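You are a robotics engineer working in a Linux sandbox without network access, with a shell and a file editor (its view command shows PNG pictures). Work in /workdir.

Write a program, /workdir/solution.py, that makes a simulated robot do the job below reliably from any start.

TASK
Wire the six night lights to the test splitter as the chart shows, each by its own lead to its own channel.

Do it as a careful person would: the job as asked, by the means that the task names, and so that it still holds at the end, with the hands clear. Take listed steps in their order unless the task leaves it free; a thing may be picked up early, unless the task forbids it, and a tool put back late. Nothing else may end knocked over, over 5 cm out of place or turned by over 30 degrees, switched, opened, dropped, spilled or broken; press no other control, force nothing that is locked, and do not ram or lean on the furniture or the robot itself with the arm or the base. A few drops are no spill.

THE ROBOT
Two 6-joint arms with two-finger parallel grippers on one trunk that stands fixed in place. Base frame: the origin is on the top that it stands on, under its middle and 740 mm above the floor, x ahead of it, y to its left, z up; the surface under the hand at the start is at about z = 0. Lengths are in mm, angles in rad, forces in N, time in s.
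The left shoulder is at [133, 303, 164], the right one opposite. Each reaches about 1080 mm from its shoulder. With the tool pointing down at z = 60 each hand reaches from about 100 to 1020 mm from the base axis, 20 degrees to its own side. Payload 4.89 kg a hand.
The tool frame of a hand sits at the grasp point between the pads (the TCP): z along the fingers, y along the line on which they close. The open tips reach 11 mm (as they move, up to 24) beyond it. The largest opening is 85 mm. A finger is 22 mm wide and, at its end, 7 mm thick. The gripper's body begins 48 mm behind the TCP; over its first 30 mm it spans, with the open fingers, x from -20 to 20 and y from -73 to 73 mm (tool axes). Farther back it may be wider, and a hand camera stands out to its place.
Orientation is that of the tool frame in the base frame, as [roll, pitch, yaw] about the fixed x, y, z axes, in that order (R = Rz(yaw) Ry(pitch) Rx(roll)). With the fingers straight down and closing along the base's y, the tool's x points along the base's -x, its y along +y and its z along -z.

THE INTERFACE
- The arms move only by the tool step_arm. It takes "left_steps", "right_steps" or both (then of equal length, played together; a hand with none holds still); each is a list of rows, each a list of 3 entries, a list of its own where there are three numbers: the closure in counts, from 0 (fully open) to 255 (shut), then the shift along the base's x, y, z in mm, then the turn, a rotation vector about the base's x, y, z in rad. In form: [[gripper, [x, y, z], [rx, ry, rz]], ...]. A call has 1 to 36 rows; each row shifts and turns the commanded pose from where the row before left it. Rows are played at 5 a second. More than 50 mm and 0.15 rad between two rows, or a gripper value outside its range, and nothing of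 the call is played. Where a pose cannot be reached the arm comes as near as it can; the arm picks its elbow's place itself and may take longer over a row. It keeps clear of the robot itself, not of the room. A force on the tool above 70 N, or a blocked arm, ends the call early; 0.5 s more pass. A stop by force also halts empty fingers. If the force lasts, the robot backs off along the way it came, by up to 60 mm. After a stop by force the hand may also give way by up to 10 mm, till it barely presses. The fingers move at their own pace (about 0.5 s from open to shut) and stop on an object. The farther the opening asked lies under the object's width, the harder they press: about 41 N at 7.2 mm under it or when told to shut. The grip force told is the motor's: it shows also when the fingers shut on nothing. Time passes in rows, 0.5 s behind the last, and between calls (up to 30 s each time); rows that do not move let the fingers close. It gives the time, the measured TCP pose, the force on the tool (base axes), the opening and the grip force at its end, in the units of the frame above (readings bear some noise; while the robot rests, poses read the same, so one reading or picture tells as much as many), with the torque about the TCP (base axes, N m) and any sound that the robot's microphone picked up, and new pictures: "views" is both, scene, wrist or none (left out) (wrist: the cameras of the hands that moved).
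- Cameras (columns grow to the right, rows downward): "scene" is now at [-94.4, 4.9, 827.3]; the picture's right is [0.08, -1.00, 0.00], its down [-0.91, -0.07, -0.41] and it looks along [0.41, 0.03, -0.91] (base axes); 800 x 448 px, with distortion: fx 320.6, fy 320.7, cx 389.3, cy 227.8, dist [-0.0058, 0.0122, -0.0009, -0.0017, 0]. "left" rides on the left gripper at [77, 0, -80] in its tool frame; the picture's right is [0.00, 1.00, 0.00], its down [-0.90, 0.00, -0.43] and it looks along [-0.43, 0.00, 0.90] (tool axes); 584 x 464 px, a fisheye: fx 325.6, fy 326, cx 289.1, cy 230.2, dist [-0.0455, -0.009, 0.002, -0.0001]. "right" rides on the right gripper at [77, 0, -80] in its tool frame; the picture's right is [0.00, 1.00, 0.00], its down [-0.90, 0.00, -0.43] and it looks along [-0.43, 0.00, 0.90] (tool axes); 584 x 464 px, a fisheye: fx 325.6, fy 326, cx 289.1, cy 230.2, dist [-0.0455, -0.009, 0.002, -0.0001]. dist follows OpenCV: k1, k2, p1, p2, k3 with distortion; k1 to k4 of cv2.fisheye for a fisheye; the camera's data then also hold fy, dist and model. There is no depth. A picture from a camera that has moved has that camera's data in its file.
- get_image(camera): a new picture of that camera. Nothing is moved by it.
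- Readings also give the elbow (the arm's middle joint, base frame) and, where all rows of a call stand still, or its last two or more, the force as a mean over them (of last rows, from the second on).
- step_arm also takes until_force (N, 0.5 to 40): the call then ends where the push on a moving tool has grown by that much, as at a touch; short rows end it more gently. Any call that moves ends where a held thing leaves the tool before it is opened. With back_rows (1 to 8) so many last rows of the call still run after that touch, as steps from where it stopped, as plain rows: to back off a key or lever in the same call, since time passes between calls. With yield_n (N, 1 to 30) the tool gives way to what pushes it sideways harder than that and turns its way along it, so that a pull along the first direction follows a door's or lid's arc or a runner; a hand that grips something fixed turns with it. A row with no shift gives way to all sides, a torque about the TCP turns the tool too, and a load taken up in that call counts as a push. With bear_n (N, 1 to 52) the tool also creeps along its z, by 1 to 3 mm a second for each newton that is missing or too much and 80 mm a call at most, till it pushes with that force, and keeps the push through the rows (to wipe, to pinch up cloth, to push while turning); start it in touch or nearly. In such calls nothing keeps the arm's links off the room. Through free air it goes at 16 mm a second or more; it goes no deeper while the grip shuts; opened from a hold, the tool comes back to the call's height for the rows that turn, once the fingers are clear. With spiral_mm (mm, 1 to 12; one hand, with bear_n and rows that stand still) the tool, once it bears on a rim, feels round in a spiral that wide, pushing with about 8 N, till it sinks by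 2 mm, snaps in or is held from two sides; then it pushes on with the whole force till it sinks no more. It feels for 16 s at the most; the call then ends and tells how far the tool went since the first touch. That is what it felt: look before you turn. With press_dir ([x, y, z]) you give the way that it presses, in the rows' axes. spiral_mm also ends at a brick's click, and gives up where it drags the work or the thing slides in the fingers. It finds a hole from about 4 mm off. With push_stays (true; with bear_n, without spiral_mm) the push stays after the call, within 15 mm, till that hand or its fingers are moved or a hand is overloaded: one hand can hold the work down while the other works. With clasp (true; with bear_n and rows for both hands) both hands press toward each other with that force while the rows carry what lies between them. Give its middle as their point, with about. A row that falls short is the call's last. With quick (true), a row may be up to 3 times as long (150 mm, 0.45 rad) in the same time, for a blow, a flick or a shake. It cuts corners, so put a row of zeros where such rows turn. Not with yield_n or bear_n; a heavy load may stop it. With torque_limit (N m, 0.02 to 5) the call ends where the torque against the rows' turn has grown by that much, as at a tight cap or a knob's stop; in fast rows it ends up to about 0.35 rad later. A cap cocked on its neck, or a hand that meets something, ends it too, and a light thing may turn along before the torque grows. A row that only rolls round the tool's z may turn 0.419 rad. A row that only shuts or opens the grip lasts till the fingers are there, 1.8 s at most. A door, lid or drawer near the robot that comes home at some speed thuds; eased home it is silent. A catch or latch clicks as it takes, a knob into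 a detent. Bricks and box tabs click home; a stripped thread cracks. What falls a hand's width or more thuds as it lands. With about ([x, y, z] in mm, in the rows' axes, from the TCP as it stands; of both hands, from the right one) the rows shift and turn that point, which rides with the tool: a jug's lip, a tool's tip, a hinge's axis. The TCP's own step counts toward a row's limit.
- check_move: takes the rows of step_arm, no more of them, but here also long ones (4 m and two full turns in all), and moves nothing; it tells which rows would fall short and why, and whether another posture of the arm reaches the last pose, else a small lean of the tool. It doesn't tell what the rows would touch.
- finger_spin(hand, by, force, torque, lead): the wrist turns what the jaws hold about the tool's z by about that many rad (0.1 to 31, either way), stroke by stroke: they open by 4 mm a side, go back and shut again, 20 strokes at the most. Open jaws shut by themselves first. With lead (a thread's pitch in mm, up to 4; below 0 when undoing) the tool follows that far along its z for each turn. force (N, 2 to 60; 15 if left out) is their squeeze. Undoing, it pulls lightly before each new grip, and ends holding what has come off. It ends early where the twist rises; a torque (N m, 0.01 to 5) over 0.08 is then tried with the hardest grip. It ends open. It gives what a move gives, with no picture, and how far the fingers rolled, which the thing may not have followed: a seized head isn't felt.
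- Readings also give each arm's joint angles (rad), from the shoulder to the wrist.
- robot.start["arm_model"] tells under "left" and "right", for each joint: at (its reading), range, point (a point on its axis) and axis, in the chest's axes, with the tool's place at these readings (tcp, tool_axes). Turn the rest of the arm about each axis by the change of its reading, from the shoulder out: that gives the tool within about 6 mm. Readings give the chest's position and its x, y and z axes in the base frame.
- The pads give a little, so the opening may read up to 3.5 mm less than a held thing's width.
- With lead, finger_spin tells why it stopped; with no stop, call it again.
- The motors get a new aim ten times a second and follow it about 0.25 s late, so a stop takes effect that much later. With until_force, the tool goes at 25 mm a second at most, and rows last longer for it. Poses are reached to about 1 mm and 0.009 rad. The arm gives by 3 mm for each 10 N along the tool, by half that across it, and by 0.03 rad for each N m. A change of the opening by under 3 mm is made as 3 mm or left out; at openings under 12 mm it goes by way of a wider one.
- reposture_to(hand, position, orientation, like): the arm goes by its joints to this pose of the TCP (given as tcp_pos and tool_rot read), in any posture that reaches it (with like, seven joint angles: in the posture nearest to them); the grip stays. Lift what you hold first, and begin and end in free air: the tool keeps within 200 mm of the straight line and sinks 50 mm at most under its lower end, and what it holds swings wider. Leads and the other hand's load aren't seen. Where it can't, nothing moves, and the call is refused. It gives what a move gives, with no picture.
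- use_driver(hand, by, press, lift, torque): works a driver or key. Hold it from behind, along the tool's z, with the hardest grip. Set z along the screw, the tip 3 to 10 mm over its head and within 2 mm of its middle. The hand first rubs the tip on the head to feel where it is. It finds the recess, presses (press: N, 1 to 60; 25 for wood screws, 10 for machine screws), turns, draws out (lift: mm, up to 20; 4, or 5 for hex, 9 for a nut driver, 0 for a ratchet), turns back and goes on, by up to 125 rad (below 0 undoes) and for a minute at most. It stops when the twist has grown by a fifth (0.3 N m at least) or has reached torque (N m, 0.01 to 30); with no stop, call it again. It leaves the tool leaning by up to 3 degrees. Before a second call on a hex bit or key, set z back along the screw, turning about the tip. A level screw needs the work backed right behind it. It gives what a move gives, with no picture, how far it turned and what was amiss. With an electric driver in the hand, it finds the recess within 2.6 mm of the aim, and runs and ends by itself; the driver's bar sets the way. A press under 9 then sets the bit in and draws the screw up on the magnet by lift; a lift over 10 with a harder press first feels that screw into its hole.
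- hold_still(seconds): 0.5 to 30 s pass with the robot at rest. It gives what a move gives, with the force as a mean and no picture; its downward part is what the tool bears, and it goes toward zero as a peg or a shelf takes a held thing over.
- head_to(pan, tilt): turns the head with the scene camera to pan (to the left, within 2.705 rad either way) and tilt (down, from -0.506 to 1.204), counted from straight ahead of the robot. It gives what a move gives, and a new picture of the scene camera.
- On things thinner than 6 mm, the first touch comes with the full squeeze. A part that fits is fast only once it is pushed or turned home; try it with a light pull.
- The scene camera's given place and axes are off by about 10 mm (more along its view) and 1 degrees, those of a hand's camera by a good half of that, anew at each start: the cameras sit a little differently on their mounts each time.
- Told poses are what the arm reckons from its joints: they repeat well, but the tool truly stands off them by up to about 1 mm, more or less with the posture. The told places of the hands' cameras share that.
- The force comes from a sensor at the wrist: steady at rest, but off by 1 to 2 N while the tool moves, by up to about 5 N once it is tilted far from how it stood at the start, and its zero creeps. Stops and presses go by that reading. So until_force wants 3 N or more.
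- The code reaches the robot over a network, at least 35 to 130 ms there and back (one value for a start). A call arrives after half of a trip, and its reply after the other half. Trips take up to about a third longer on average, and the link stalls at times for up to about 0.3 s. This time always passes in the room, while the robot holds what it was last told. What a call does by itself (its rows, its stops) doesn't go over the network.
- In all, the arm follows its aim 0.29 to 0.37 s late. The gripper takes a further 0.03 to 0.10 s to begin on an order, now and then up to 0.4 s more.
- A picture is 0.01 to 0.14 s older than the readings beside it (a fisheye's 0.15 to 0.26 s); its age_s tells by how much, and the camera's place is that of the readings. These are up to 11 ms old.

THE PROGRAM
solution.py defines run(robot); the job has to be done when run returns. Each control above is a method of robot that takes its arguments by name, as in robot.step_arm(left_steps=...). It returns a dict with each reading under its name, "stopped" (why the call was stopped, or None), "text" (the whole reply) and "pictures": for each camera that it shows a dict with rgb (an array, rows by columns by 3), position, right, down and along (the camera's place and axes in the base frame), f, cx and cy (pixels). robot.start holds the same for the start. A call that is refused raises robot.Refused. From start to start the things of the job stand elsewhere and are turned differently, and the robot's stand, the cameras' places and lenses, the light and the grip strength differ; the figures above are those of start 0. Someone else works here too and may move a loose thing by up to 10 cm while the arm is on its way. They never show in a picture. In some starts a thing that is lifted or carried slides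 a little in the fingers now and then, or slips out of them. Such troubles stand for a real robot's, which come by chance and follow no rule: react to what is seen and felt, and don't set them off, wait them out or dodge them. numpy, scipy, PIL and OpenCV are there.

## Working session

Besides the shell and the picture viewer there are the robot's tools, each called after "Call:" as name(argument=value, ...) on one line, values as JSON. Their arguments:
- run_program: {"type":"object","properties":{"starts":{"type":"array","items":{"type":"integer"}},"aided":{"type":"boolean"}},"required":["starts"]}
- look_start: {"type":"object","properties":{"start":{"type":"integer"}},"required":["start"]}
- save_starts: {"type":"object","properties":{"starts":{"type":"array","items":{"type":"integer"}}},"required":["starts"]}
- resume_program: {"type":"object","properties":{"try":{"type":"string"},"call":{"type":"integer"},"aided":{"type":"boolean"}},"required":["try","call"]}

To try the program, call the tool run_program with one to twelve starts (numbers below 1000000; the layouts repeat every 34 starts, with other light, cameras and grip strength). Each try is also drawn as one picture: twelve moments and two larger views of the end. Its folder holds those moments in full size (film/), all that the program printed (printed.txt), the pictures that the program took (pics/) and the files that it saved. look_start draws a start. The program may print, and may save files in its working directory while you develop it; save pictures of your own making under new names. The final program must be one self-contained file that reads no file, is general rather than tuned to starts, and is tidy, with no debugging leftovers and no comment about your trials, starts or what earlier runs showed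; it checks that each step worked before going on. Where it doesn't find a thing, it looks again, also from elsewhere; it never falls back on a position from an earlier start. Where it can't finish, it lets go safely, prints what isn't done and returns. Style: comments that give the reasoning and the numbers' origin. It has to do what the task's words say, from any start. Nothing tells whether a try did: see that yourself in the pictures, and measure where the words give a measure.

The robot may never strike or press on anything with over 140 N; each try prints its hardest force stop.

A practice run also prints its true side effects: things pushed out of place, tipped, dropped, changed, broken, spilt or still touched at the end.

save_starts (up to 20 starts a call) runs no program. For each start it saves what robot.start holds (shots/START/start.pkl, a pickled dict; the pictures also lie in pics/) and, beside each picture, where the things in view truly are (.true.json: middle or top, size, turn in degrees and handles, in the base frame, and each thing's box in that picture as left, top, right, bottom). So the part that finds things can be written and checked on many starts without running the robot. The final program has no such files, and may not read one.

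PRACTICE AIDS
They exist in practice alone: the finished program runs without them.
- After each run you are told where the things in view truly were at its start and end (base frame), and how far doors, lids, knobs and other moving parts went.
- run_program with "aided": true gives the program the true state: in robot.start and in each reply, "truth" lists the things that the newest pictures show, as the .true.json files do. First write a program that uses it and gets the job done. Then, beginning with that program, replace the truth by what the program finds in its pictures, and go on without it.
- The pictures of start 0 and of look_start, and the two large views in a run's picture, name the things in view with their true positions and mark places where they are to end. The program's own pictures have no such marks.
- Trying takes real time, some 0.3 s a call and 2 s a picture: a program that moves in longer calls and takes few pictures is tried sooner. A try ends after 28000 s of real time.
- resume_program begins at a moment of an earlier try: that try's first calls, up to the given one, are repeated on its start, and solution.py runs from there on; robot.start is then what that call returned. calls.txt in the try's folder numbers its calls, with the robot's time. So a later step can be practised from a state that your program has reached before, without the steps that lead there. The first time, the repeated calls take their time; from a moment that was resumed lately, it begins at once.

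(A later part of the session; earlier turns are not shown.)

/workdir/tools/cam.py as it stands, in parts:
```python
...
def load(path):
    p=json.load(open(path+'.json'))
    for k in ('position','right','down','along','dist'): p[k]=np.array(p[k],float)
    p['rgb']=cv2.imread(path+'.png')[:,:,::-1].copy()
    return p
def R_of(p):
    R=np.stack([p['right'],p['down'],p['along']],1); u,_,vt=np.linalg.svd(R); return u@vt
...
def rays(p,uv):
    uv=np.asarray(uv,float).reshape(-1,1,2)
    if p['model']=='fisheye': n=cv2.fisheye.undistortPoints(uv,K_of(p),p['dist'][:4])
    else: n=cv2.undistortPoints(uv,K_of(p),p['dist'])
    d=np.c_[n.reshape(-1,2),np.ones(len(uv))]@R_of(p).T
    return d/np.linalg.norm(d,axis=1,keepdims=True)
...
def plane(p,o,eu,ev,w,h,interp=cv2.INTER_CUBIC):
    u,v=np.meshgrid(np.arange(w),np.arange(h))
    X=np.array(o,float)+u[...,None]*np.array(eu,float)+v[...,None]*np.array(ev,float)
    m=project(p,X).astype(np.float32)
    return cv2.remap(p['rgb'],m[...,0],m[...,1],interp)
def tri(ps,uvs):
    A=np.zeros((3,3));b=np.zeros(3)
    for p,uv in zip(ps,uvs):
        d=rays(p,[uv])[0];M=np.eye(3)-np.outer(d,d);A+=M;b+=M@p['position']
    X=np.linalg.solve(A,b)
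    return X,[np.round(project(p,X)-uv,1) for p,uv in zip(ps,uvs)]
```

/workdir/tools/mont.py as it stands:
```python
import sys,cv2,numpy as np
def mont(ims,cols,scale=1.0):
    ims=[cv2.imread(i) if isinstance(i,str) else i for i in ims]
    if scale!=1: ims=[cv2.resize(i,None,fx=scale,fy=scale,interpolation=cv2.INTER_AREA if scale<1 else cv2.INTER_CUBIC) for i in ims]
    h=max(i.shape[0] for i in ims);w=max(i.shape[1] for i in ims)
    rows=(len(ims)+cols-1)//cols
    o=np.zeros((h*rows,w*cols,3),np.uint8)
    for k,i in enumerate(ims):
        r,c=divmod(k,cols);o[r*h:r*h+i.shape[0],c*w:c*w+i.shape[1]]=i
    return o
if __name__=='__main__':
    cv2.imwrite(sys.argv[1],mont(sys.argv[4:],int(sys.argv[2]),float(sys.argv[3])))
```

View /workdir/v/a.png

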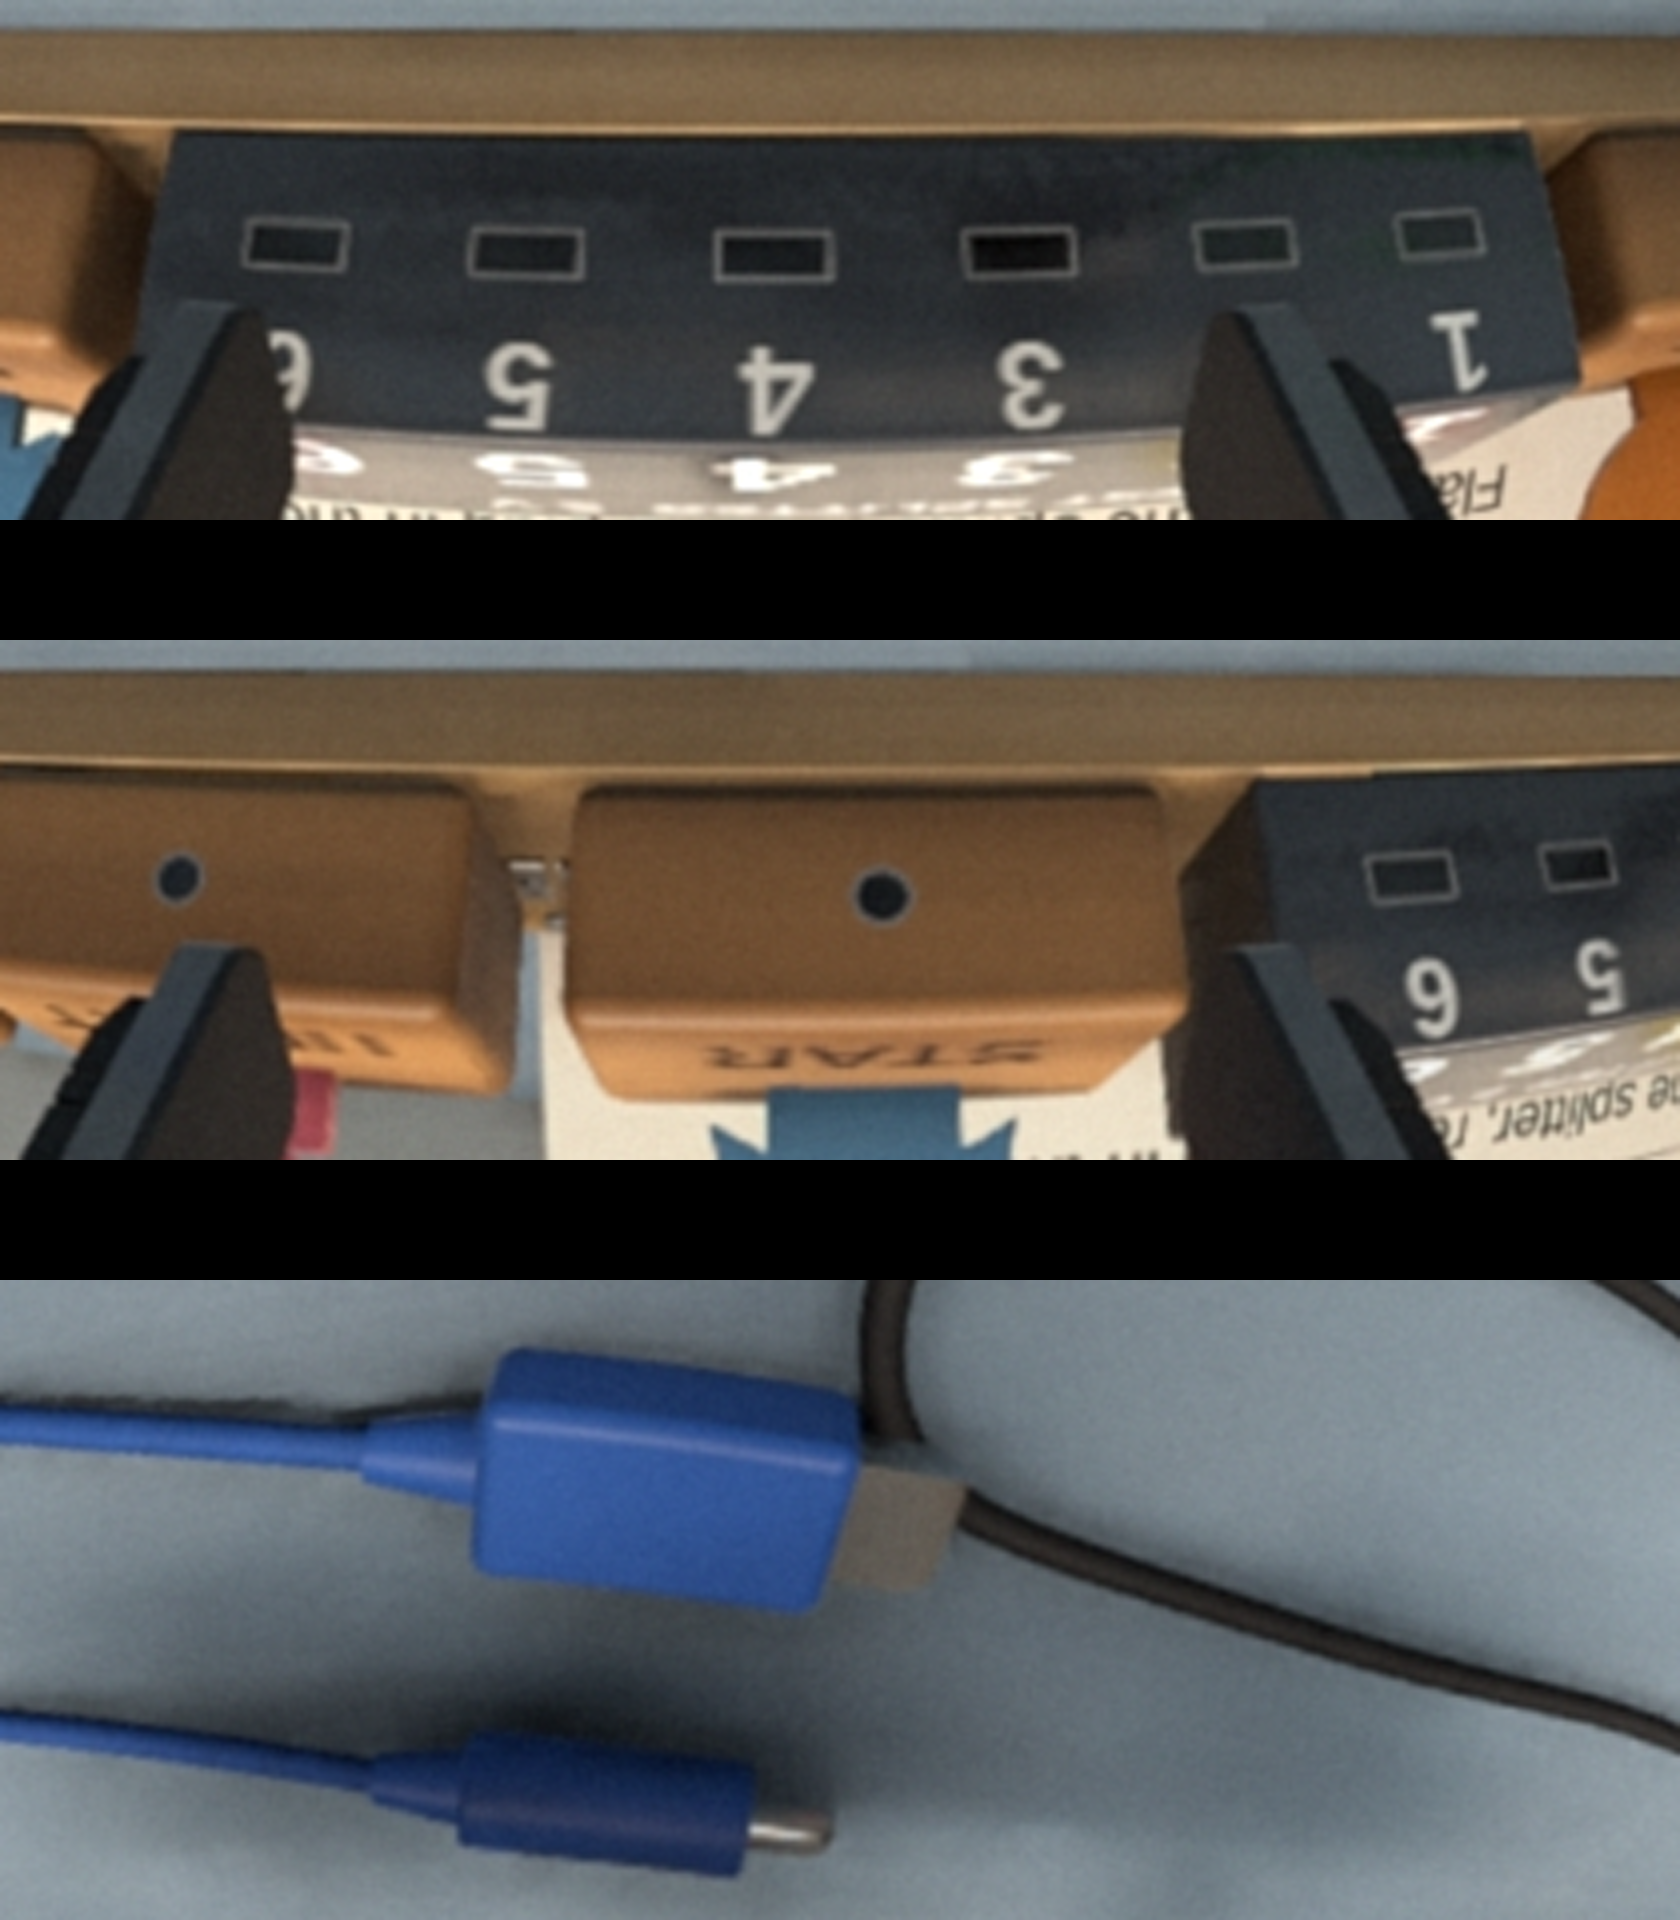

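```bash
cd /workdir; python3 - <<'E'
import sys;sys.path.insert(0,'tools')
from cam import *
from mont import mont
np.set_printoptions(precision=1,suppress=True)
D='runs/003_start0/pics/'
P={n:load(D+n+'_right') for n in ['002','004','006','009','011','013','016','018','025']}
z=lambda x,y,y0=0:(100+(x+.5)/4-.5,220+(y-y0+.5)/4-.5)
print(tri([P['009'],P['011']],[z(296,244),z(1412,877,640)]))
print(tri([P['009'],P['011']],[z(526,252),z(1578,865,640)]))
print(tri([P['011'],P['013']],[z(882,896,640),(1668-1168,739-464)]))
print(tri([P['011'],P['013']],[z(178,878,640),(1523-1168,746-464)]))
print(tri([P['009'],P['006']],[z(774,256),(1462-1168,387)]))
ims=[]
for n in ['002','004','006','009','011','013']:
    im=plane(P[n],(412,480,130),(0,-.5,0),(0,0,-.5),1600,280)[:,:,::-1].copy()
    for y in range(-300,481,50): cv2.putText(im,str(y),(int((480-y)*2),278),0,.4,(0,0,255)); cv2.line(im,(int((480-y)*2),255),(int((480-y)*2),265),(0,0,255))
    for zz in range(0,130,10): cv2.line(im,(0,(130-zz)*2),(10,(130-zz)*2),(0,0,255))
    ims.append(im)
cv2.imwrite('v/a.png',mont(ims,1))
E
```

```text
(array([392.3,   0.4,  35.5]), [array([-0.,  0.]), array([-0., -0.])])
(array([392.6,  31.3,  35.4]), [array([-0. ,  0.1]), array([-0. , -0.1])])
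(array([394. , -73.7,  35.1]), [array([-0. ,  0.3]), array([-0. , -0.2])])
(array([ 392.4, -167.2,   35.4]), [array([ 0. , -0.3]), array([-0. ,  0.3])])
(array([398.7,  62.4,  33.2]), [array([-0., -0.]), array([ 0., -0.])])
```

View /workdir/v/a.png

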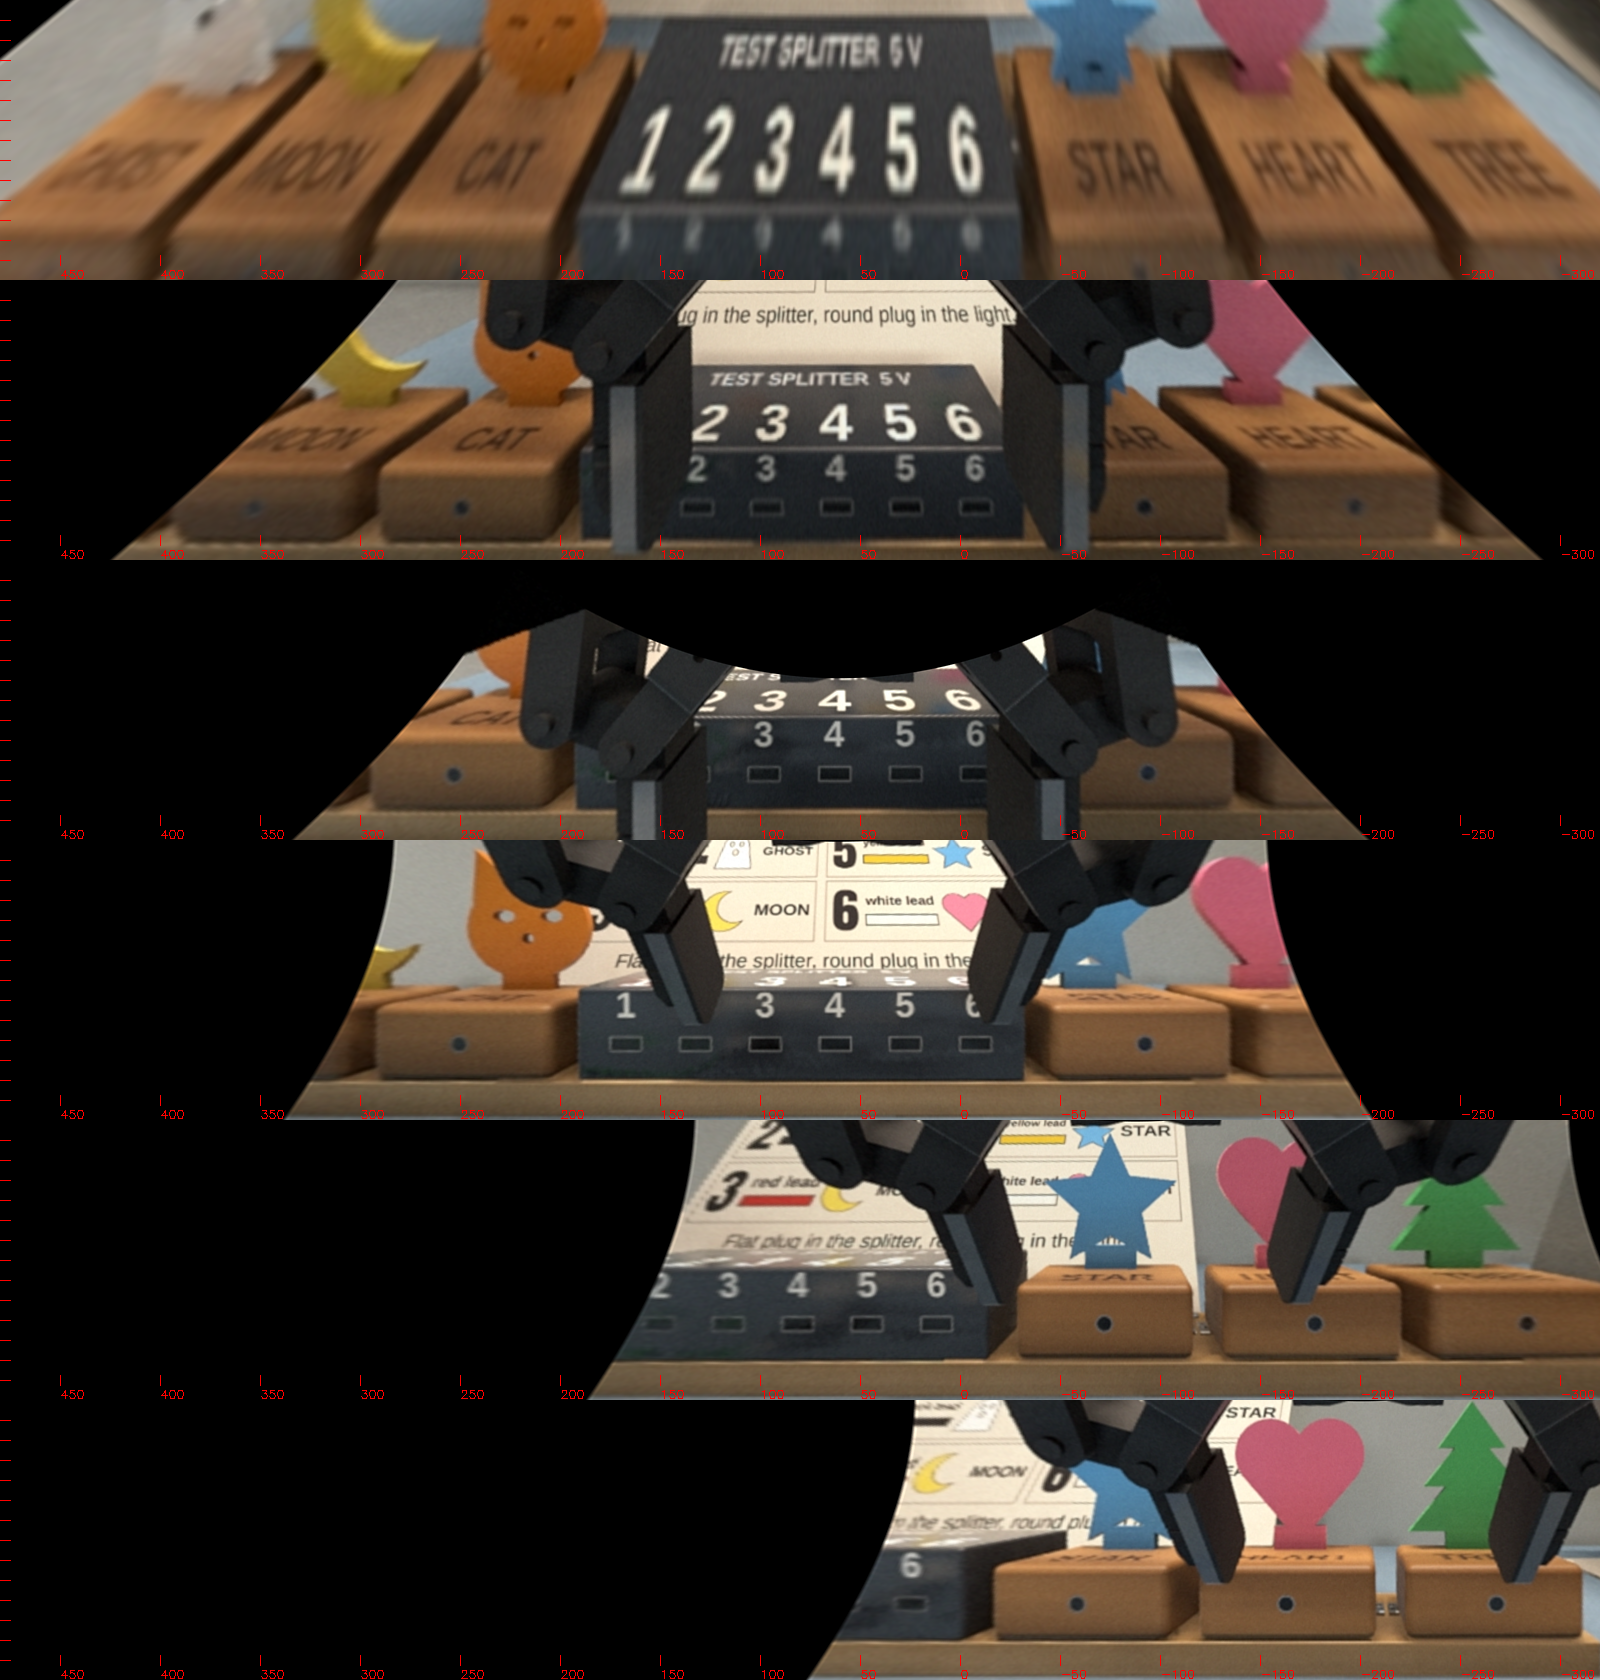

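View /workdir/runs/003_start0/film.png

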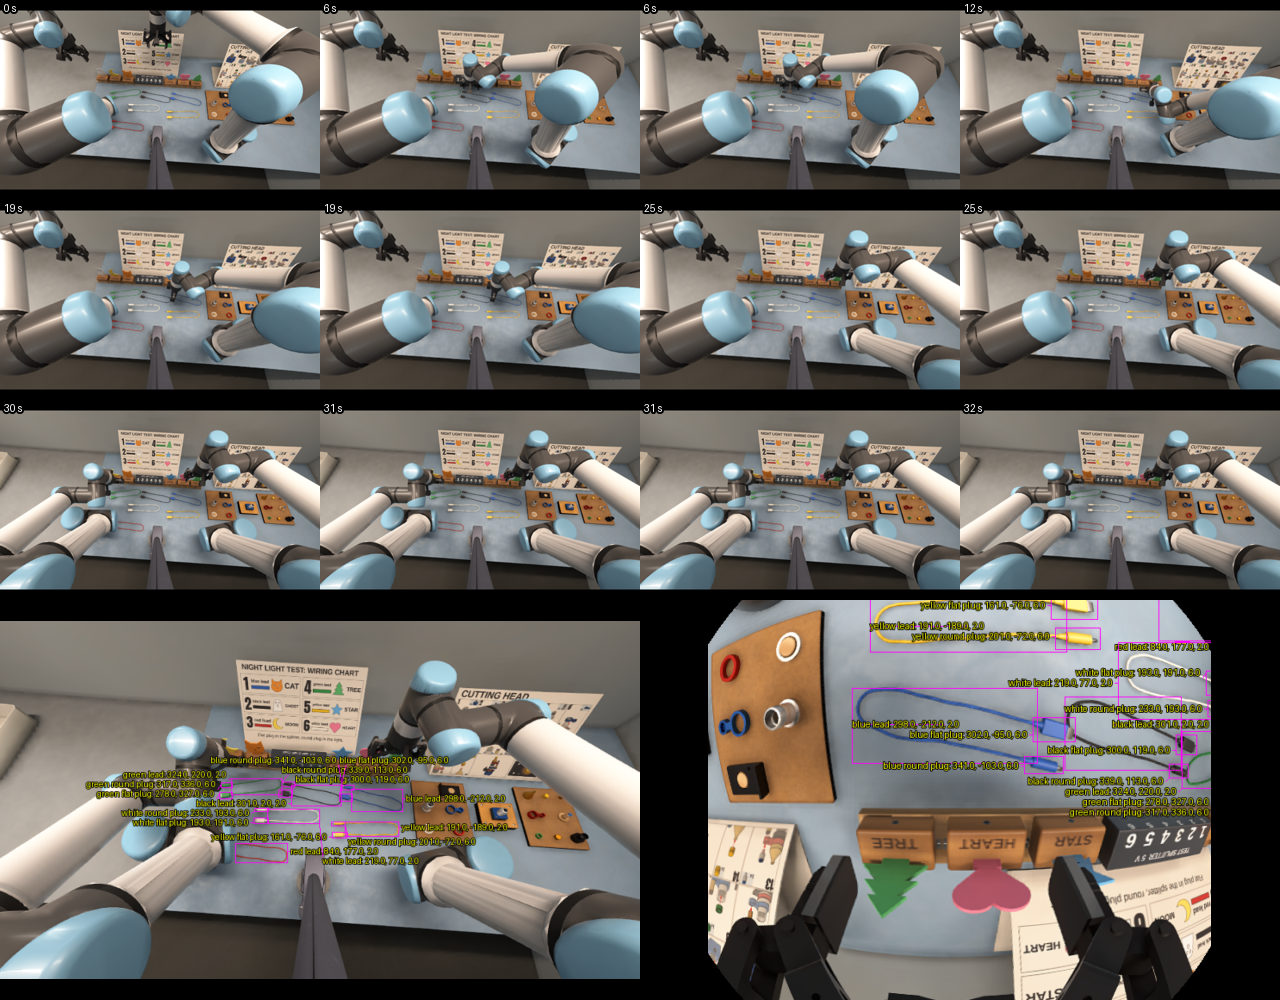

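```bash
cd /workdir; cat > tools/ba.py <<'E'
import sys;sys.path.insert(0,'tools')
from cam import *
from scipy.spatial.transform import Rotation as Rot
from scipy.optimize import least_squares
np.set_printoptions(precision=2,suppress=True)
def corr(p,h):
    q=dict(p);R=R_of(p);q['position']=p['position']+R@h[:3];R=R@Rot.from_rotvec(h[3:6]).as_matrix()
    q['right'],q['down'],q['along']=R.T
    if len(h)>6: q['f']=p['f']*(1+h[6]);q['fy']=p['fy']*(1+h[6])
    return q
def matches(P):
    sift=cv2.SIFT_create(contrastThreshold=.02);F=[]
    for p in P:
        g=cv2.cvtColor(p['rgb'],cv2.COLOR_RGB2GRAY)
        k,d=sift.detectAndCompute(g,None);F.append((np.array([a.pt for a in k])-.25,d))
    M=[]
    for i in range(len(P)):
        for j in range(i):
            if np.linalg.norm(P[i]['position']-P[j]['position'])<10: continue
            m=cv2.BFMatcher().knnMatch(F[i][1],F[j][1],k=2);m=[a for a,b in m if a.distance<.7*b.distance]
            if len(m)<5: continue
            a=F[i][0][[x.queryIdx for x in m]];b=F[j][0][[x.trainIdx for x in m]]
            ok=np.linalg.norm(a-b,axis=1)>3
            if ok.sum()>4: M.append((i,j,a[ok],b[ok]))
    return M
def epi(P,M,h):
    Q=[corr(p,h) for p in P];o=[]
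    for i,j,a,b in M:
        ra,rb=rays(Q[i],a),rays(Q[j],b);t=Q[i]['position']-Q[j]['position'];t/=np.linalg.norm(t)
        na,nb=np.cross(t,ra),np.cross(t,rb)
        o.append(325*np.sum(na*rb,1)/np.sqrt((na**2).sum(1)+(nb**2).sum(1)))
    return np.concatenate(o)
def calib(P,n=6):
    M=matches(P);h=np.zeros(n)
    for s in (4,1,.4):
        r=least_squares(lambda h:epi(P,M,h),h,loss='cauchy',f_scale=s,x_scale=[1,1,1,.003,.003,.003,.003][:n]);h=r.x
    e=epi(P,M,h);print(len(e),'med',np.median(abs(e)),'before',np.median(abs(epi(P,M,h*0))),h[:3],np.degrees(h[3:6]),h[6:]*100)
    return h
if __name__=='__main__':
    D='runs/003_start0/pics/'
    N=['000','002','004','006','009','011','013','016','018','025']
    P=[load(D+n+'_right') for n in N]
    calib(P,7);h=calib(P);np.save('v/h0.npy',h)
    P={n:corr(p,h) for n,p in zip(N,P)}
    z=lambda x,y,y0=0:(100+(x+.5)/4-.5,220+(y-y0+.5)/4-.5)
    print(tri([P['009'],P['011']],[z(296,244),z(1412,877,640)]))
    print(tri([P['009'],P['011']],[z(526,252),z(1578,865,640)]))
    print(tri([P['011'],P['013']],[z(882,896,640),(1668-1168,739-464)]))
    print(tri([P['011'],P['013']],[z(178,878,640),(1523-1168,746-464)]))
    print(tri([P['009'],P['006']],[z(774,256),(1462-1168,387)]))
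E
python3 tools/ba.py
```

```text
1793 med 26.37689782631367 before 25.619061946785937 [ 1.07 -0.79  3.41] [ 0.17  0.56 -0.1 ] [-0.06]
1793 med 26.281009437222735 before 25.619061946785937 [ 1.09 -0.8   3.19] [ 0.18  0.56 -0.1 ] []
(array([394.21,   3.43,  32.86]), [array([-0.,  0.]), array([-0., -0.])])
(array([393.93,  34.2 ,  32.96]), [array([-0. ,  0.1]), array([-0. , -0.1])])
(array([394.88, -71.09,  32.85]), [array([-0. ,  0.3]), array([-0. , -0.2])])
(array([ 394.98, -164.3 ,   32.55]), [array([ 0. , -0.2]), array([-0. ,  0.3])])
(array([394.94,  65.  ,  32.66]), [array([-0.1, -0. ]), array([ 0.1, -0. ])])
```

```bash
cd /workdir; grep -A8 "^\[310" runs/003_start0/printed.txt | grep -e width -e force; cat > solution.py <<'E'
import numpy as np
from scipy.spatial.transform import Rotation as Rot
np.set_printoptions(precision=2,suppress=True)
def pose(r,h): return np.array(r[h+'_tcp_pos']),Rot.from_euler('xyz',r[h+'_tool_rot'])
def ori(yaw,tilt=0):
    return Rot.from_euler('z',np.radians(yaw))*Rot.from_euler('y',-np.radians(tilt))*Rot.from_matrix(np.diag([-1.,1,-1]))
def run(robot):
    last=[robot.start];T={}
    def note(r,tag,h):
        last[0]=r
        for t in r.get('truth',[]) or []: T[t['name']]=t
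        print('##',tag,'|',' ; '.join(l for l in r['text'].split('\n') if not l.startswith(('chest','head','left' if h=='right' else 'right')) and 'elbow' not in l and 'allow' not in l))
    note(robot.start,'start','right')
    def go(h,p,R,g=0,views='none',step=40,tag='',**k):
        p0,R0=pose(last[0],h);d=np.array(p)-p0;w=(R*R0.inv()).as_rotvec()
        n=int(max(np.linalg.norm(d)/step,np.linalg.norm(w)/.12))+1
        rows=[[g,(d/n).tolist(),(w/n).tolist()]]*n
        r=robot.step_arm(**{h+'_steps':rows},views=views,**k);note(r,f'{tag} {np.array(p)}',h);return r
    def tr(name): 
        t=T[name];print('   TRUE',name,t['centre'],t['yaw'],t['tilt'])
    def plug(h,name,y,off=(0,0),spiral=4,force=25):
        t=T[name];c=np.array(t['centre']);yaw=(t['yaw']-90+180)%360-180;R=ori(yaw)
        p=pose(last[0],h)[0]
        go(h,[c[0],c[1],100],R,165,'wrist',tag='above')
        t=T[name];c=np.array(t['centre']);yaw=(t['yaw']-90+180)%360-180;R=ori(yaw);tr(name)
        c=c+np.array([np.cos(np.radians(yaw)),np.sin(np.radians(yaw)),0])*-1
        go(h,[c[0],c[1],35],R,165,tag='near')
        go(h,[c[0],c[1],18],R,165,step=3,until_force=4,tag='touch')
        z=pose(last[0],h)[0][2]
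        go(h,[c[0],c[1],25.5],R,165,tag='back')
        note(robot.step_arm(**{h+'_steps':[[255,[0,0,0],[0,0,0]]]*3},views='wrist'),'grip',h);tr(name)
        go(h,[c[0],c[1],90],R,255,tag='lift')
        go(h,[330,y,90],ori(0),255,'both',tag='carry');tr(name)
        go(h,[394.5-24-8,y+off[0],33+20+off[1]],ori(0),255,'wrist',step=15,tag='front');tr(name)
        go(h,[394.5-15,y+off[0],33+20+off[1]],ori(0),255,'wrist',step=2,until_force=5,tag='touch');tr(name)
        note(robot.step_arm(**{h+'_steps':[[255,[0,0,0],[0,0,0]]]*3},views='wrist',bear_n=force,spiral_mm=spiral,press_dir=[1,0,0]),'spiral',h);tr(name)
        note(robot.hold_still(seconds=.5),'still',h)
        p=pose(last[0],h)[0]
        go(h,p-[3,0,0],ori(0),255,step=.5,until_force=4,tag='pull')
        g=192 if 'flat' in name else 200
        note(robot.step_arm(**{h+'_steps':[[g,[0,0,0],[0,0,0]]]*3},views='none'),'open',h)
        p=pose(last[0],h)[0]
        go(h,p+[0,0,40],ori(0),g,'both',tag='up');tr(name)
    go('right',[330,0,200],ori(0),165,'wrist')
    plug('right','black flat plug',80.7+46.5)
    go('right',[300,-80,200],ori(0),165,'both')
    plug('right','blue flat plug',80.7+77.5,off=(1.5,0))
    go('right',[300,0,200],ori(0),165,'both')
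    plug('right','blue round plug',80.7+152)
    go('right',[300,50,250],ori(0),165,'both')
E
```

```text
left_ft_force: [-0.1, -0.1, -0.2]
left_mean force: [-0.08, -0.02, -0.05]
left_width: 85.3
left_grasp_force: 0.0
left_ft_force: [-0.3, 0.0, 0.0]
left_mean force: [-0.13, -0.03, -0.03]
left_width: 85.3
left_grasp_force: 0.2
left_ft_force: [0.0, -0.1, -0.1]
left_mean force: [-0.13, -0.05, -0.07]
left_width: 85.3
left_grasp_force: 0.1
```

Call:
run_program(starts=[0], aided=true)

```text
start 0: the program ran to its end; ended at 103 s after 46 calls; force stops 0; side effects: none; picture: runs/004_start0/film.png
truly, at the start (base frame, mm): black lead middle [301.0, 2.0, 2.0]; black flat plug middle [300.0, 119.0, 6.0], turned 171.0 degrees; black round plug middle [339.0, 113.0, 6.0], turned 171.0 degrees; red lead middle [84.0, 177.0, 2.0]; red flat plug middle [71.0, 293.0, 6.0], turned 176.0 degrees; red round plug middle [111.0, 291.0, 6.0], turned 176.0 degrees; blue lead middle [298.0, -212.0, 2.0]; blue flat plug middle [302.0, -95.0, 6.0], turned 169.0 degrees; blue round plug middle [341.0, -103.0, 6.0], turned 168.0 degrees; yellow lead middle [191.0, -189.0, 2.0]; yellow flat plug middle [161.0, -76.0, 6.0], turned -175.0 degrees; yellow round plug middle [201.0, -72.0, 6.0], turned -175.0 degrees; white lead middle [219.0, 77.0, 2.0]; white flat plug middle [193.0, 191.0, 6.0], turned -177.0 degrees; white round plug middle [233.0, 193.0, 6.0], turned -177.0 degrees; green lead middle [324.0, 220.0, 2.0]
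truly, at the end (base frame, mm): black lead middle [260.0, 111.0, 11.0]; black flat plug middle [381.0, 126.0, 33.0], turned 92.0 degrees; black round plug middle [360.0, 121.0, 6.0], turned 116.0 degrees; red lead middle [84.0, 177.0, 2.0]; red flat plug middle [71.0, 293.0, 6.0], turned 176.0 degrees; red round plug middle [111.0, 291.0, 6.0], turned 176.0 degrees; blue lead middle [271.0, 180.0, 21.0]; blue flat plug middle [379.0, 158.0, 33.0], turned 90.0 degrees; blue round plug middle [377.0, 232.0, 33.0], turned 91.0 degrees; yellow lead middle [191.0, -189.0, 2.0]; yellow flat plug middle [161.0, -76.0, 6.0], turned -175.0 degrees; yellow round plug middle [201.0, -72.0, 6.0], turned -175.0 degrees; white lead middle [220.0, 77.0, 2.0]; white flat plug middle [193.0, 191.0, 6.0], turned -177.0 degrees; white round plug middle [232.0, 193.0, 6.0], turned -177.0 degrees; green lead middle [324.0, 220.0, 2.0]
es on the row's line, as far along as the tool got
   TRUE blue round plug [374.0, 232.0, 32.0] 91.0 93
## spiral | clock: 95.0 ; right_tcp_pos: [379.7, 232.5, 56.6] ; right_tool_rot: [-3.107, -0.157, -3.124] ; right_ft_force: [-1.6, -0.3, 0.2] ; right_mean force: [-11.03, -0.68, 1.5] ; right_wrist_torque: [0.08, -0.06, 0.0] ; right_width: 11.5 ; right_grasp_force: 41.0 ; right_joint angles: [0.897, 0.742, 0.0, 1.276, 1.888, 1.473, 0.869] ; the right tool went since the first touch: [6.5, 0.2, 2.9] ; stopped in row 3 (right hand): it sank and bears again, or is held from two sides; the commanded pose is now the measured one
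   TRUE blue round plug [377.0, 232.0, 35.0] 91.0 85
## still | clock: 96.1 ; right_tcp_pos: [379.7, 232.6, 56.6] ; right_tool_rot: [-3.105, -0.155, -3.124] ; right_ft_force: [-0.7, -0.4, 0.3] ; right_mean force: [-0.76, -0.24, 0.33] ; right_wrist_torque: [0.01, -0.08, 0.01] ; right_width: 11.5 ; right_grasp_force: 40.6 ; right_joint angles: [0.897, 0.742, 0.0, 1.274, 1.888, 1.475, 0.871]
## pull [376.7 232.6  56.6] | clock: 98.0 ; right_tcp_pos: [377.8, 232.1, 55.0] ; right_tool_rot: [-3.123, -0.079, -3.131] ; right_ft_force: [-0.5, -0.5, 0.1] ; right_wrist_torque: [0.0, 0.0, 0.0] ; right_width: 11.5 ; right_grasp_force: 40.6 ; right_joint angles: [0.915, 0.716, 0.0, 1.337, 1.99, 1.52, 0.902] ; stopped in row 6 (right hand): the force on the tool changed by as much as was asked; the commanded pose now lies on the row's line, as far along as the tool got
## open | clock: 99.5 ; right_tcp_pos: [377.8, 232.1, 55.0] ; right_tool_rot: [-3.123, -0.08, -3.131] ; right_ft_force: [-0.3, 0.1, -0.1] ; right_mean force: [0.0, -0.12, 0.16] ; right_wrist_torque: [-0.02, -0.05, 0.01] ; right_width: 18.9 ; right_grasp_force: 0.1 ; right_joint angles: [0.915, 0.717, 0.0, 1.337, 1.988, 1.52, 0.902]
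## up [377.8 232.1  95. ] | clock: 100.7 ; right_tcp_pos: [377.5, 231.7, 95.0] ; right_tool_rot: [-3.14, 0.004, 3.142] ; right_ft_force: [0.0, -0.4, -0.3] ; right_wrist_torque: [0.05, 0.01, -0.01] ; right_width: 18.9 ; right_grasp_force: 0.0 ; right_joint angles: [0.934, 0.649, 0.0, 1.358, 2.009, 1.574, 0.934]
   TRUE blue round plug [377.0, 232.0, 33.0] 91.0 89
##  [300  50 250] | clock: 102.9 ; right_tcp_pos: [299.7, 50.5, 249.5] ; right_tool_rot: [3.141, 0.0, 3.141] ; right_ft_force: [-0.1, 0.1, 0.0] ; right_wrist_torque: [-0.03, -0.02, -0.01] ; right_width: 29.6 ; right_grasp_force: 0.0 ; right_joint angles: [0.843, 0.073, 0.0, 1.747, 1.82, 1.571, 0.843]
```

```bash
cd /workdir; sed 's/right_//g; s/joint angles: [^;]*;*//; s/grasp_force/gf/; s/the commanded pose.*//' runs/004_start0/printed.txt | cut -c1-420 | head -48; ls runs/004_start0/pics/*.png | xargs -n1 basename | tr '\n' ' '
```

```text
## start | clock: 0.0 ; tcp_pos: [473.7, 32.2, 300.9] ; tool_rot: [3.141, 0.0, 3.141] ; ft_force: [0.0, 0.0, 0.0] ; wrist_torque: [0.0, 0.0, 0.0] ; width: 85.3 ; gf: 0.0 ; 
##  [330   0 200] | clock: 1.8 ; tcp_pos: [330.5, 0.2, 200.0] ; tool_rot: [3.141, 0.002, 3.141] ; ft_force: [0.3, -0.1, 0.1] ; wrist_torque: [0.0, 0.05, 0.01] ; width: 30.0 ; gf: 0.1 ; 
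## above [300. 119. 100.] | clock: 4.9 ; tcp_pos: [299.7, 119.4, 100.4] ; tool_rot: [-3.14, -0.002, -1.724] ; ft_force: [0.5, -0.6, -0.1] ; wrist_torque: [0.08, 0.08, 0.0] ; width: 30.0 ; gf: 0.1 ; 
   TRUE black flat plug [300.0, 119.0, 6.0] 171.0 90
## near [299.84 118.01  35.  ] | clock: 6.1 ; tcp_pos: [300.0, 117.6, 35.3] ; tool_rot: [-3.14, -0.002, -1.733] ; ft_force: [0.3, -0.3, 0.3] ; wrist_torque: [0.04, 0.05, 0.02] ; width: 30.0 ; gf: 0.0 ; 
## touch [299.84 118.01  18.  ] | clock: 8.0 ; tcp_pos: [300.2, 117.9, 23.5] ; tool_rot: [3.141, 0.0, -1.731] ; ft_force: [0.2, 0.2, 1.0] ; wrist_torque: [0.05, 0.02, 0.0] ; width: 30.0 ; gf: 0.1 ;  stopped in row 6 (right hand): the force on the tool changed by as much as was asked; 
## back [299.84 118.01  25.5 ] | clock: 9.0 ; tcp_pos: [300.1, 117.8, 25.5] ; tool_rot: [-3.141, 0.0, -1.723] ; ft_force: [-0.1, -0.5, 0.1] ; wrist_torque: [0.05, -0.02, 0.0] ; width: 30.0 ; gf: 0.1 ; 
## grip | clock: 10.5 ; tcp_pos: [300.2, 118.8, 25.5] ; tool_rot: [-3.14, -0.002, -1.723] ; ft_force: [0.2, -0.7, 0.6] ; mean force: [0.1, -0.65, 0.41] ; wrist_torque: [0.09, 0.02, -0.01] ; width: 16.8 ; gf: 41.4 ; 
   TRUE black flat plug [300.0, 119.0, 6.0] 171.0 90
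## lift [299.84 118.01  90.  ] | clock: 11.7 ; tcp_pos: [299.3, 117.7, 89.8] ; tool_rot: [3.137, 0.001, -1.731] ; ft_force: [0.0, -0.4, -0.2] ; wrist_torque: [0.04, 0.01, 0.0] ; width: 16.8 ; gf: 40.4 ; 
## carry [330.  127.2  90. ] | clock: 14.9 ; tcp_pos: [330.5, 126.7, 89.4] ; tool_rot: [3.14, 0.002, -3.138] ; ft_force: [-0.4, -0.2, -0.1] ; wrist_torque: [0.01, -0.06, 0.0] ; width: 16.8 ; gf: 40.6 ; 
   TRUE black flat plug [331.0, 127.0, 69.0] 90.0 92
## front [362.5 127.2  53. ] | clock: 16.5 ; tcp_pos: [362.4, 127.7, 53.2] ; tool_rot: [3.14, 0.002, 3.138] ; ft_force: [-0.1, -0.3, 0.4] ; wrist_torque: [0.04, -0.01, 0.01] ; width: 16.8 ; gf: 41.0 ; 
   TRUE black flat plug [363.0, 128.0, 33.0] 90.0 92
## touch [379.5 127.2  53. ] | clock: 18.9 ; tcp_pos: [374.0, 126.8, 52.7] ; tool_rot: [-3.141, -0.003, 3.14] ; ft_force: [1.5, 0.1, -0.1] ; wrist_torque: [0.06, 0.01, 0.01] ; width: 16.8 ; gf: 40.7 ;  stopped in row 9 (right hand): the force on the tool changed by as much as was asked; 
   TRUE black flat plug [375.0, 127.0, 32.0] 90.0 92
## spiral | clock: 28.1 ; tcp_pos: [382.0, 127.1, 54.3] ; tool_rot: [-3.121, -0.094, 3.136] ; ft_force: [-2.3, -0.3, 0.5] ; mean force: [-9.61, -0.83, 0.3] ; wrist_torque: [0.2, -0.07, -0.01] ; width: 17.2 ; gf: 40.9 ;  the right tool went since the first touch: [7.9, 0.4, 1.4] ; heard: snap ; stopped in row 3 (right hand): it sank and bears again, or is held from two sides; 
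   TRUE black flat plug [381.0, 127.0, 34.0] 90.0 87
## still | clock: 29.2 ; tcp_pos: [381.9, 127.2, 54.2] ; tool_rot: [-3.116, -0.089, 3.135] ; ft_force: [-0.9, -0.9, -0.2] ; mean force: [-1.12, -0.51, 0.24] ; wrist_torque: [0.22, -0.09, -0.01] ; width: 17.2 ; gf: 40.6 ; 
## pull [378.9 127.2  54.2] | clock: 31.0 ; tcp_pos: [380.9, 127.2, 53.3] ; tool_rot: [-3.129, -0.038, 3.136] ; ft_force: [1.1, 0.1, -2.0] ; wrist_torque: [0.05, 0.03, 0.02] ; width: 17.2 ; gf: 40.5 ;  stopped in row 6 (right hand): the force on the tool changed by as much as was asked; 
## open | clock: 32.5 ; tcp_pos: [380.7, 127.2, 54.2] ; tool_rot: [-3.13, -0.03, 3.136] ; ft_force: [0.3, -0.5, -0.2] ; mean force: [0.21, -0.37, -0.41] ; wrist_torque: [0.06, 0.05, 0.0] ; width: 20.8 ; gf: 0.1 ; 
## up [380.7 127.2  94.2] | clock: 33.7 ; tcp_pos: [381.3, 127.0, 94.2] ; tool_rot: [3.138, 0.004, -3.138] ; ft_force: [0.6, -0.3, -0.1] ; wrist_torque: [0.02, 0.09, -0.02] ; width: 20.8 ; gf: 0.0 ; 
   TRUE black flat plug [381.0, 127.0, 33.0] 90.0 90
##  [300 -80 200] | clock: 35.9 ; tcp_pos: [299.5, -79.8, 199.9] ; tool_rot: [3.135, 0.004, -3.138] ; ft_force: [0.3, 0.1, -0.4] ; wrist_torque: [-0.02, 0.04, -0.01] ; width: 29.6 ; gf: 0.1 ; 
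## above [302. -95. 100.] | clock: 39.1 ; tcp_pos: [302.3, -95.3, 100.1] ; tool_rot: [-3.132, -0.002, -1.768] ; ft_force: [0.2, 0.2, 0.3] ; wrist_torque: [-0.02, 0.03, 0.0] ; width: 29.6 ; gf: 0.1 ; 
   TRUE blue flat plug [302.0, -95.0, 6.0] 169.0 91
## near [301.81 -95.98  35.  ] | clock: 40.3 ; tcp_pos: [301.7, -96.4, 35.4] ; tool_rot: [3.14, -0.003, -1.759] ; ft_force: [-0.1, -0.1, 0.6] ; wrist_torque: [0.0, -0.03, 0.01] ; width: 29.6 ; gf: 0.1 ; 
## touch [301.81 -95.98  18.  ] | clock: 42.2 ; tcp_pos: [301.6, -95.7, 23.7] ; tool_rot: [-3.141, -0.003, -1.759] ; ft_force: [0.0, 0.1, 0.8] ; wrist_torque: [0.0, 0.0, 0.01] ; width: 29.6 ; gf: 0.0 ;  stopped in row 6 (right hand): the force on the tool changed by as much as was asked; 
## back [301.81 -95.98  25.5 ] | clock: 43.1 ; tcp_pos: [301.8, -95.5, 25.9] ; tool_rot: [3.14, 0.005, -1.768] ; ft_force: [0.4, -0.2, 0.0] ; wrist_torque: [0.02, 0.05, 0.0] ; width: 30.0 ; gf: 0.0 ; 
## grip | clock: 44.7 ; tcp_pos: [301.8, -95.5, 25.9] ; tool_rot: [3.14, 0.005, -1.768] ; ft_force: [0.4, 0.1, 0.2] ; mean force: [0.11, -0.03, 0.1] ; wrist_torque: [-0.01, 0.05, 0.0] ; width: 16.8 ; gf: 40.8 ; 
   TRUE blue flat plug [302.0, -95.0, 6.0] 169.0 90
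## lift [301.81 -95.98  90.  ] | clock: 45.9 ; tcp_pos: [301.9, -96.3, 89.5] ; tool_rot: [-3.142, -0.002, -1.76] ; ft_force: [0.0, -0.3, -0.8] ; wrist_torque: [0.03, 0.0, -0.01] ; width: 16.8 ; gf: 41.0 ; 
## carry [330.  158.2  90. ] | clock: 49.1 ; tcp_pos: [329.4, 157.9, 89.4] ; tool_rot: [3.142, -0.003, 3.14] ; ft_force: [0.4, -0.5, 0.0] ; wrist_torque: [0.05, 0.04, 0.0] ; width: 17.2 ; gf: 40.4 ; 
   TRUE blue flat plug [330.0, 158.0, 69.0] 90.0 90
## front [362.5 159.7  53. ] | clock: 50.7 ; tcp_pos: [362.4, 159.4, 53.2] ; tool_rot: [3.14, 0.005, 3.142] ; ft_force: [0.0, -0.4, 0.3] ; wrist_torque: [0.04, 0.0, 0.0] ; width: 17.2 ; gf: 40.8 ; 
   TRUE blue flat plug [363.0, 159.0, 33.0] 90.0 90
## touch [379.5 159.7  53. ] | clock: 52.8 ; tcp_pos: [371.9, 159.6, 52.5] ; tool_rot: [3.14, 0.004, 3.142] ; ft_force: [-1.8, 0.2, -0.3] ; wrist_torque: [0.01, -0.05, 0.02] ; width: 17.2 ; gf: 41.3 ;  stopped in row 8 (right hand): the force on the tool changed by as much as was asked; 
   TRUE blue flat plug [372.0, 160.0, 32.0] 90.0 90
## spiral | clock: 61.7 ; tcp_pos: [381.2, 158.0, 55.0] ; tool_rot: [-3.13, -0.11, 3.139] ; ft_force: [-1.8, 1.5, -0.5] ; mean force: [-11.38, -0.17, 0.35] ; wrist_torque: [-0.07, -0.09, 0.04] ; width: 16.8 ; gf: 41.0 ;  the right tool went since the first touch: [9.4, -1.6, 2.3] ; stopped in row 3 (right hand): it sank and bears again, or is held from two sides; 
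   TRUE blue flat plug [379.0, 158.0, 35.0] 90.0 84
## still | clock: 62.8 ; tcp_pos: [381.2, 158.0, 54.9] ; tool_rot: [-3.13, -0.108, 3.139] ; ft_force: [-0.5, 0.1, 0.4] ; mean force: [-1.08, 0.29, 0.21] ; wrist_torque: [-0.13, -0.13, 0.02] ; width: 16.8 ; gf: 40.6 ; 
## pull [378.2 158.   54.9] | clock: 64.5 ; tcp_pos: [380.2, 158.0, 53.9] ; tool_rot: [-3.138, -0.051, 3.14] ; ft_force: [1.5, 0.1, -2.2] ; wrist_torque: [0.04, 0.06, 0.01] ; width: 16.8 ; gf: 41.2 ;  stopped in row 6 (right hand): the force on the tool changed by as much as was asked; 
## open | clock: 66.0 ; tcp_pos: [380.2, 158.0, 55.1] ; tool_rot: [-3.14, -0.033, 3.14] ; ft_force: [0.1, 0.1, 0.1] ; mean force: [0.11, 0.01, -0.5] ; wrist_torque: [-0.03, 0.01, -0.01] ; width: 20.8 ; gf: 0.0 ; 
## up [380.2 158.   95.1] | clock: 67.0 ; tcp_pos: [379.7, 158.0, 95.0] ; tool_rot: [3.141, 0.002, 3.14] ; ft_force: [0.2, -0.4, -0.7] ; wrist_torque: [0.06, 0.04, 0.0] ; width: 20.8 ; gf: 0.0 ; 
   TRUE blue flat plug [379.0, 158.0, 34.0] 90.0 88
##  [300   0 200] | clock: 69.0 ; tcp_pos: [300.3, 0.4, 199.7] ; tool_rot: [3.14, -0.002, -3.135] ; ft_force: [0.5, -0.5, 0.0] ; wrist_torque: [0.05, 0.08, 0.0] ; width: 29.6 ; gf: 0.0 ; 
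## above [360. -77. 100.] | clock: 71.2 ; tcp_pos: [359.9, -77.2, 100.8] ; tool_rot: [-3.136, -0.005, 2.37] ; ft_force: [0.1, -0.4, 0.3] ; wrist_torque: [0.05, 0.02, 0.0] ; width: 29.6 ; gf: 0.0 ; 
   TRUE blue round plug [360.0, -77.0, 6.0] 46.0 90
000_left.png 000_right.png 000_scene.png 001_right.png 002_right.png 007_right.png 010_right.png 010_scene.png 011_right.png 012_right.png 013_right.png 018_right.png 018_scene.png 019_right.png 019_scene.png 020_right.png 025_right.png 027_right.png 027_scene.png 028_right.png 029_right.png 030_right.png 035_right.png 035_scene.png 036_right.png 036_scene.png 037_right.png 042_right.png 044_right.png 044_scene.png 045_right.png 046_right.png 047_right.png 052_right.png 052_scene.png 053_right.png 053_scene.png 
```

```bash
cd /workdir; D=runs/004_start0/pics; python3 tools/mont.py v/a.png 3 1 $D/{007,010,011,013,018,019,035,036,044,045,052,053}_right.png
```

```text
(no output)
```

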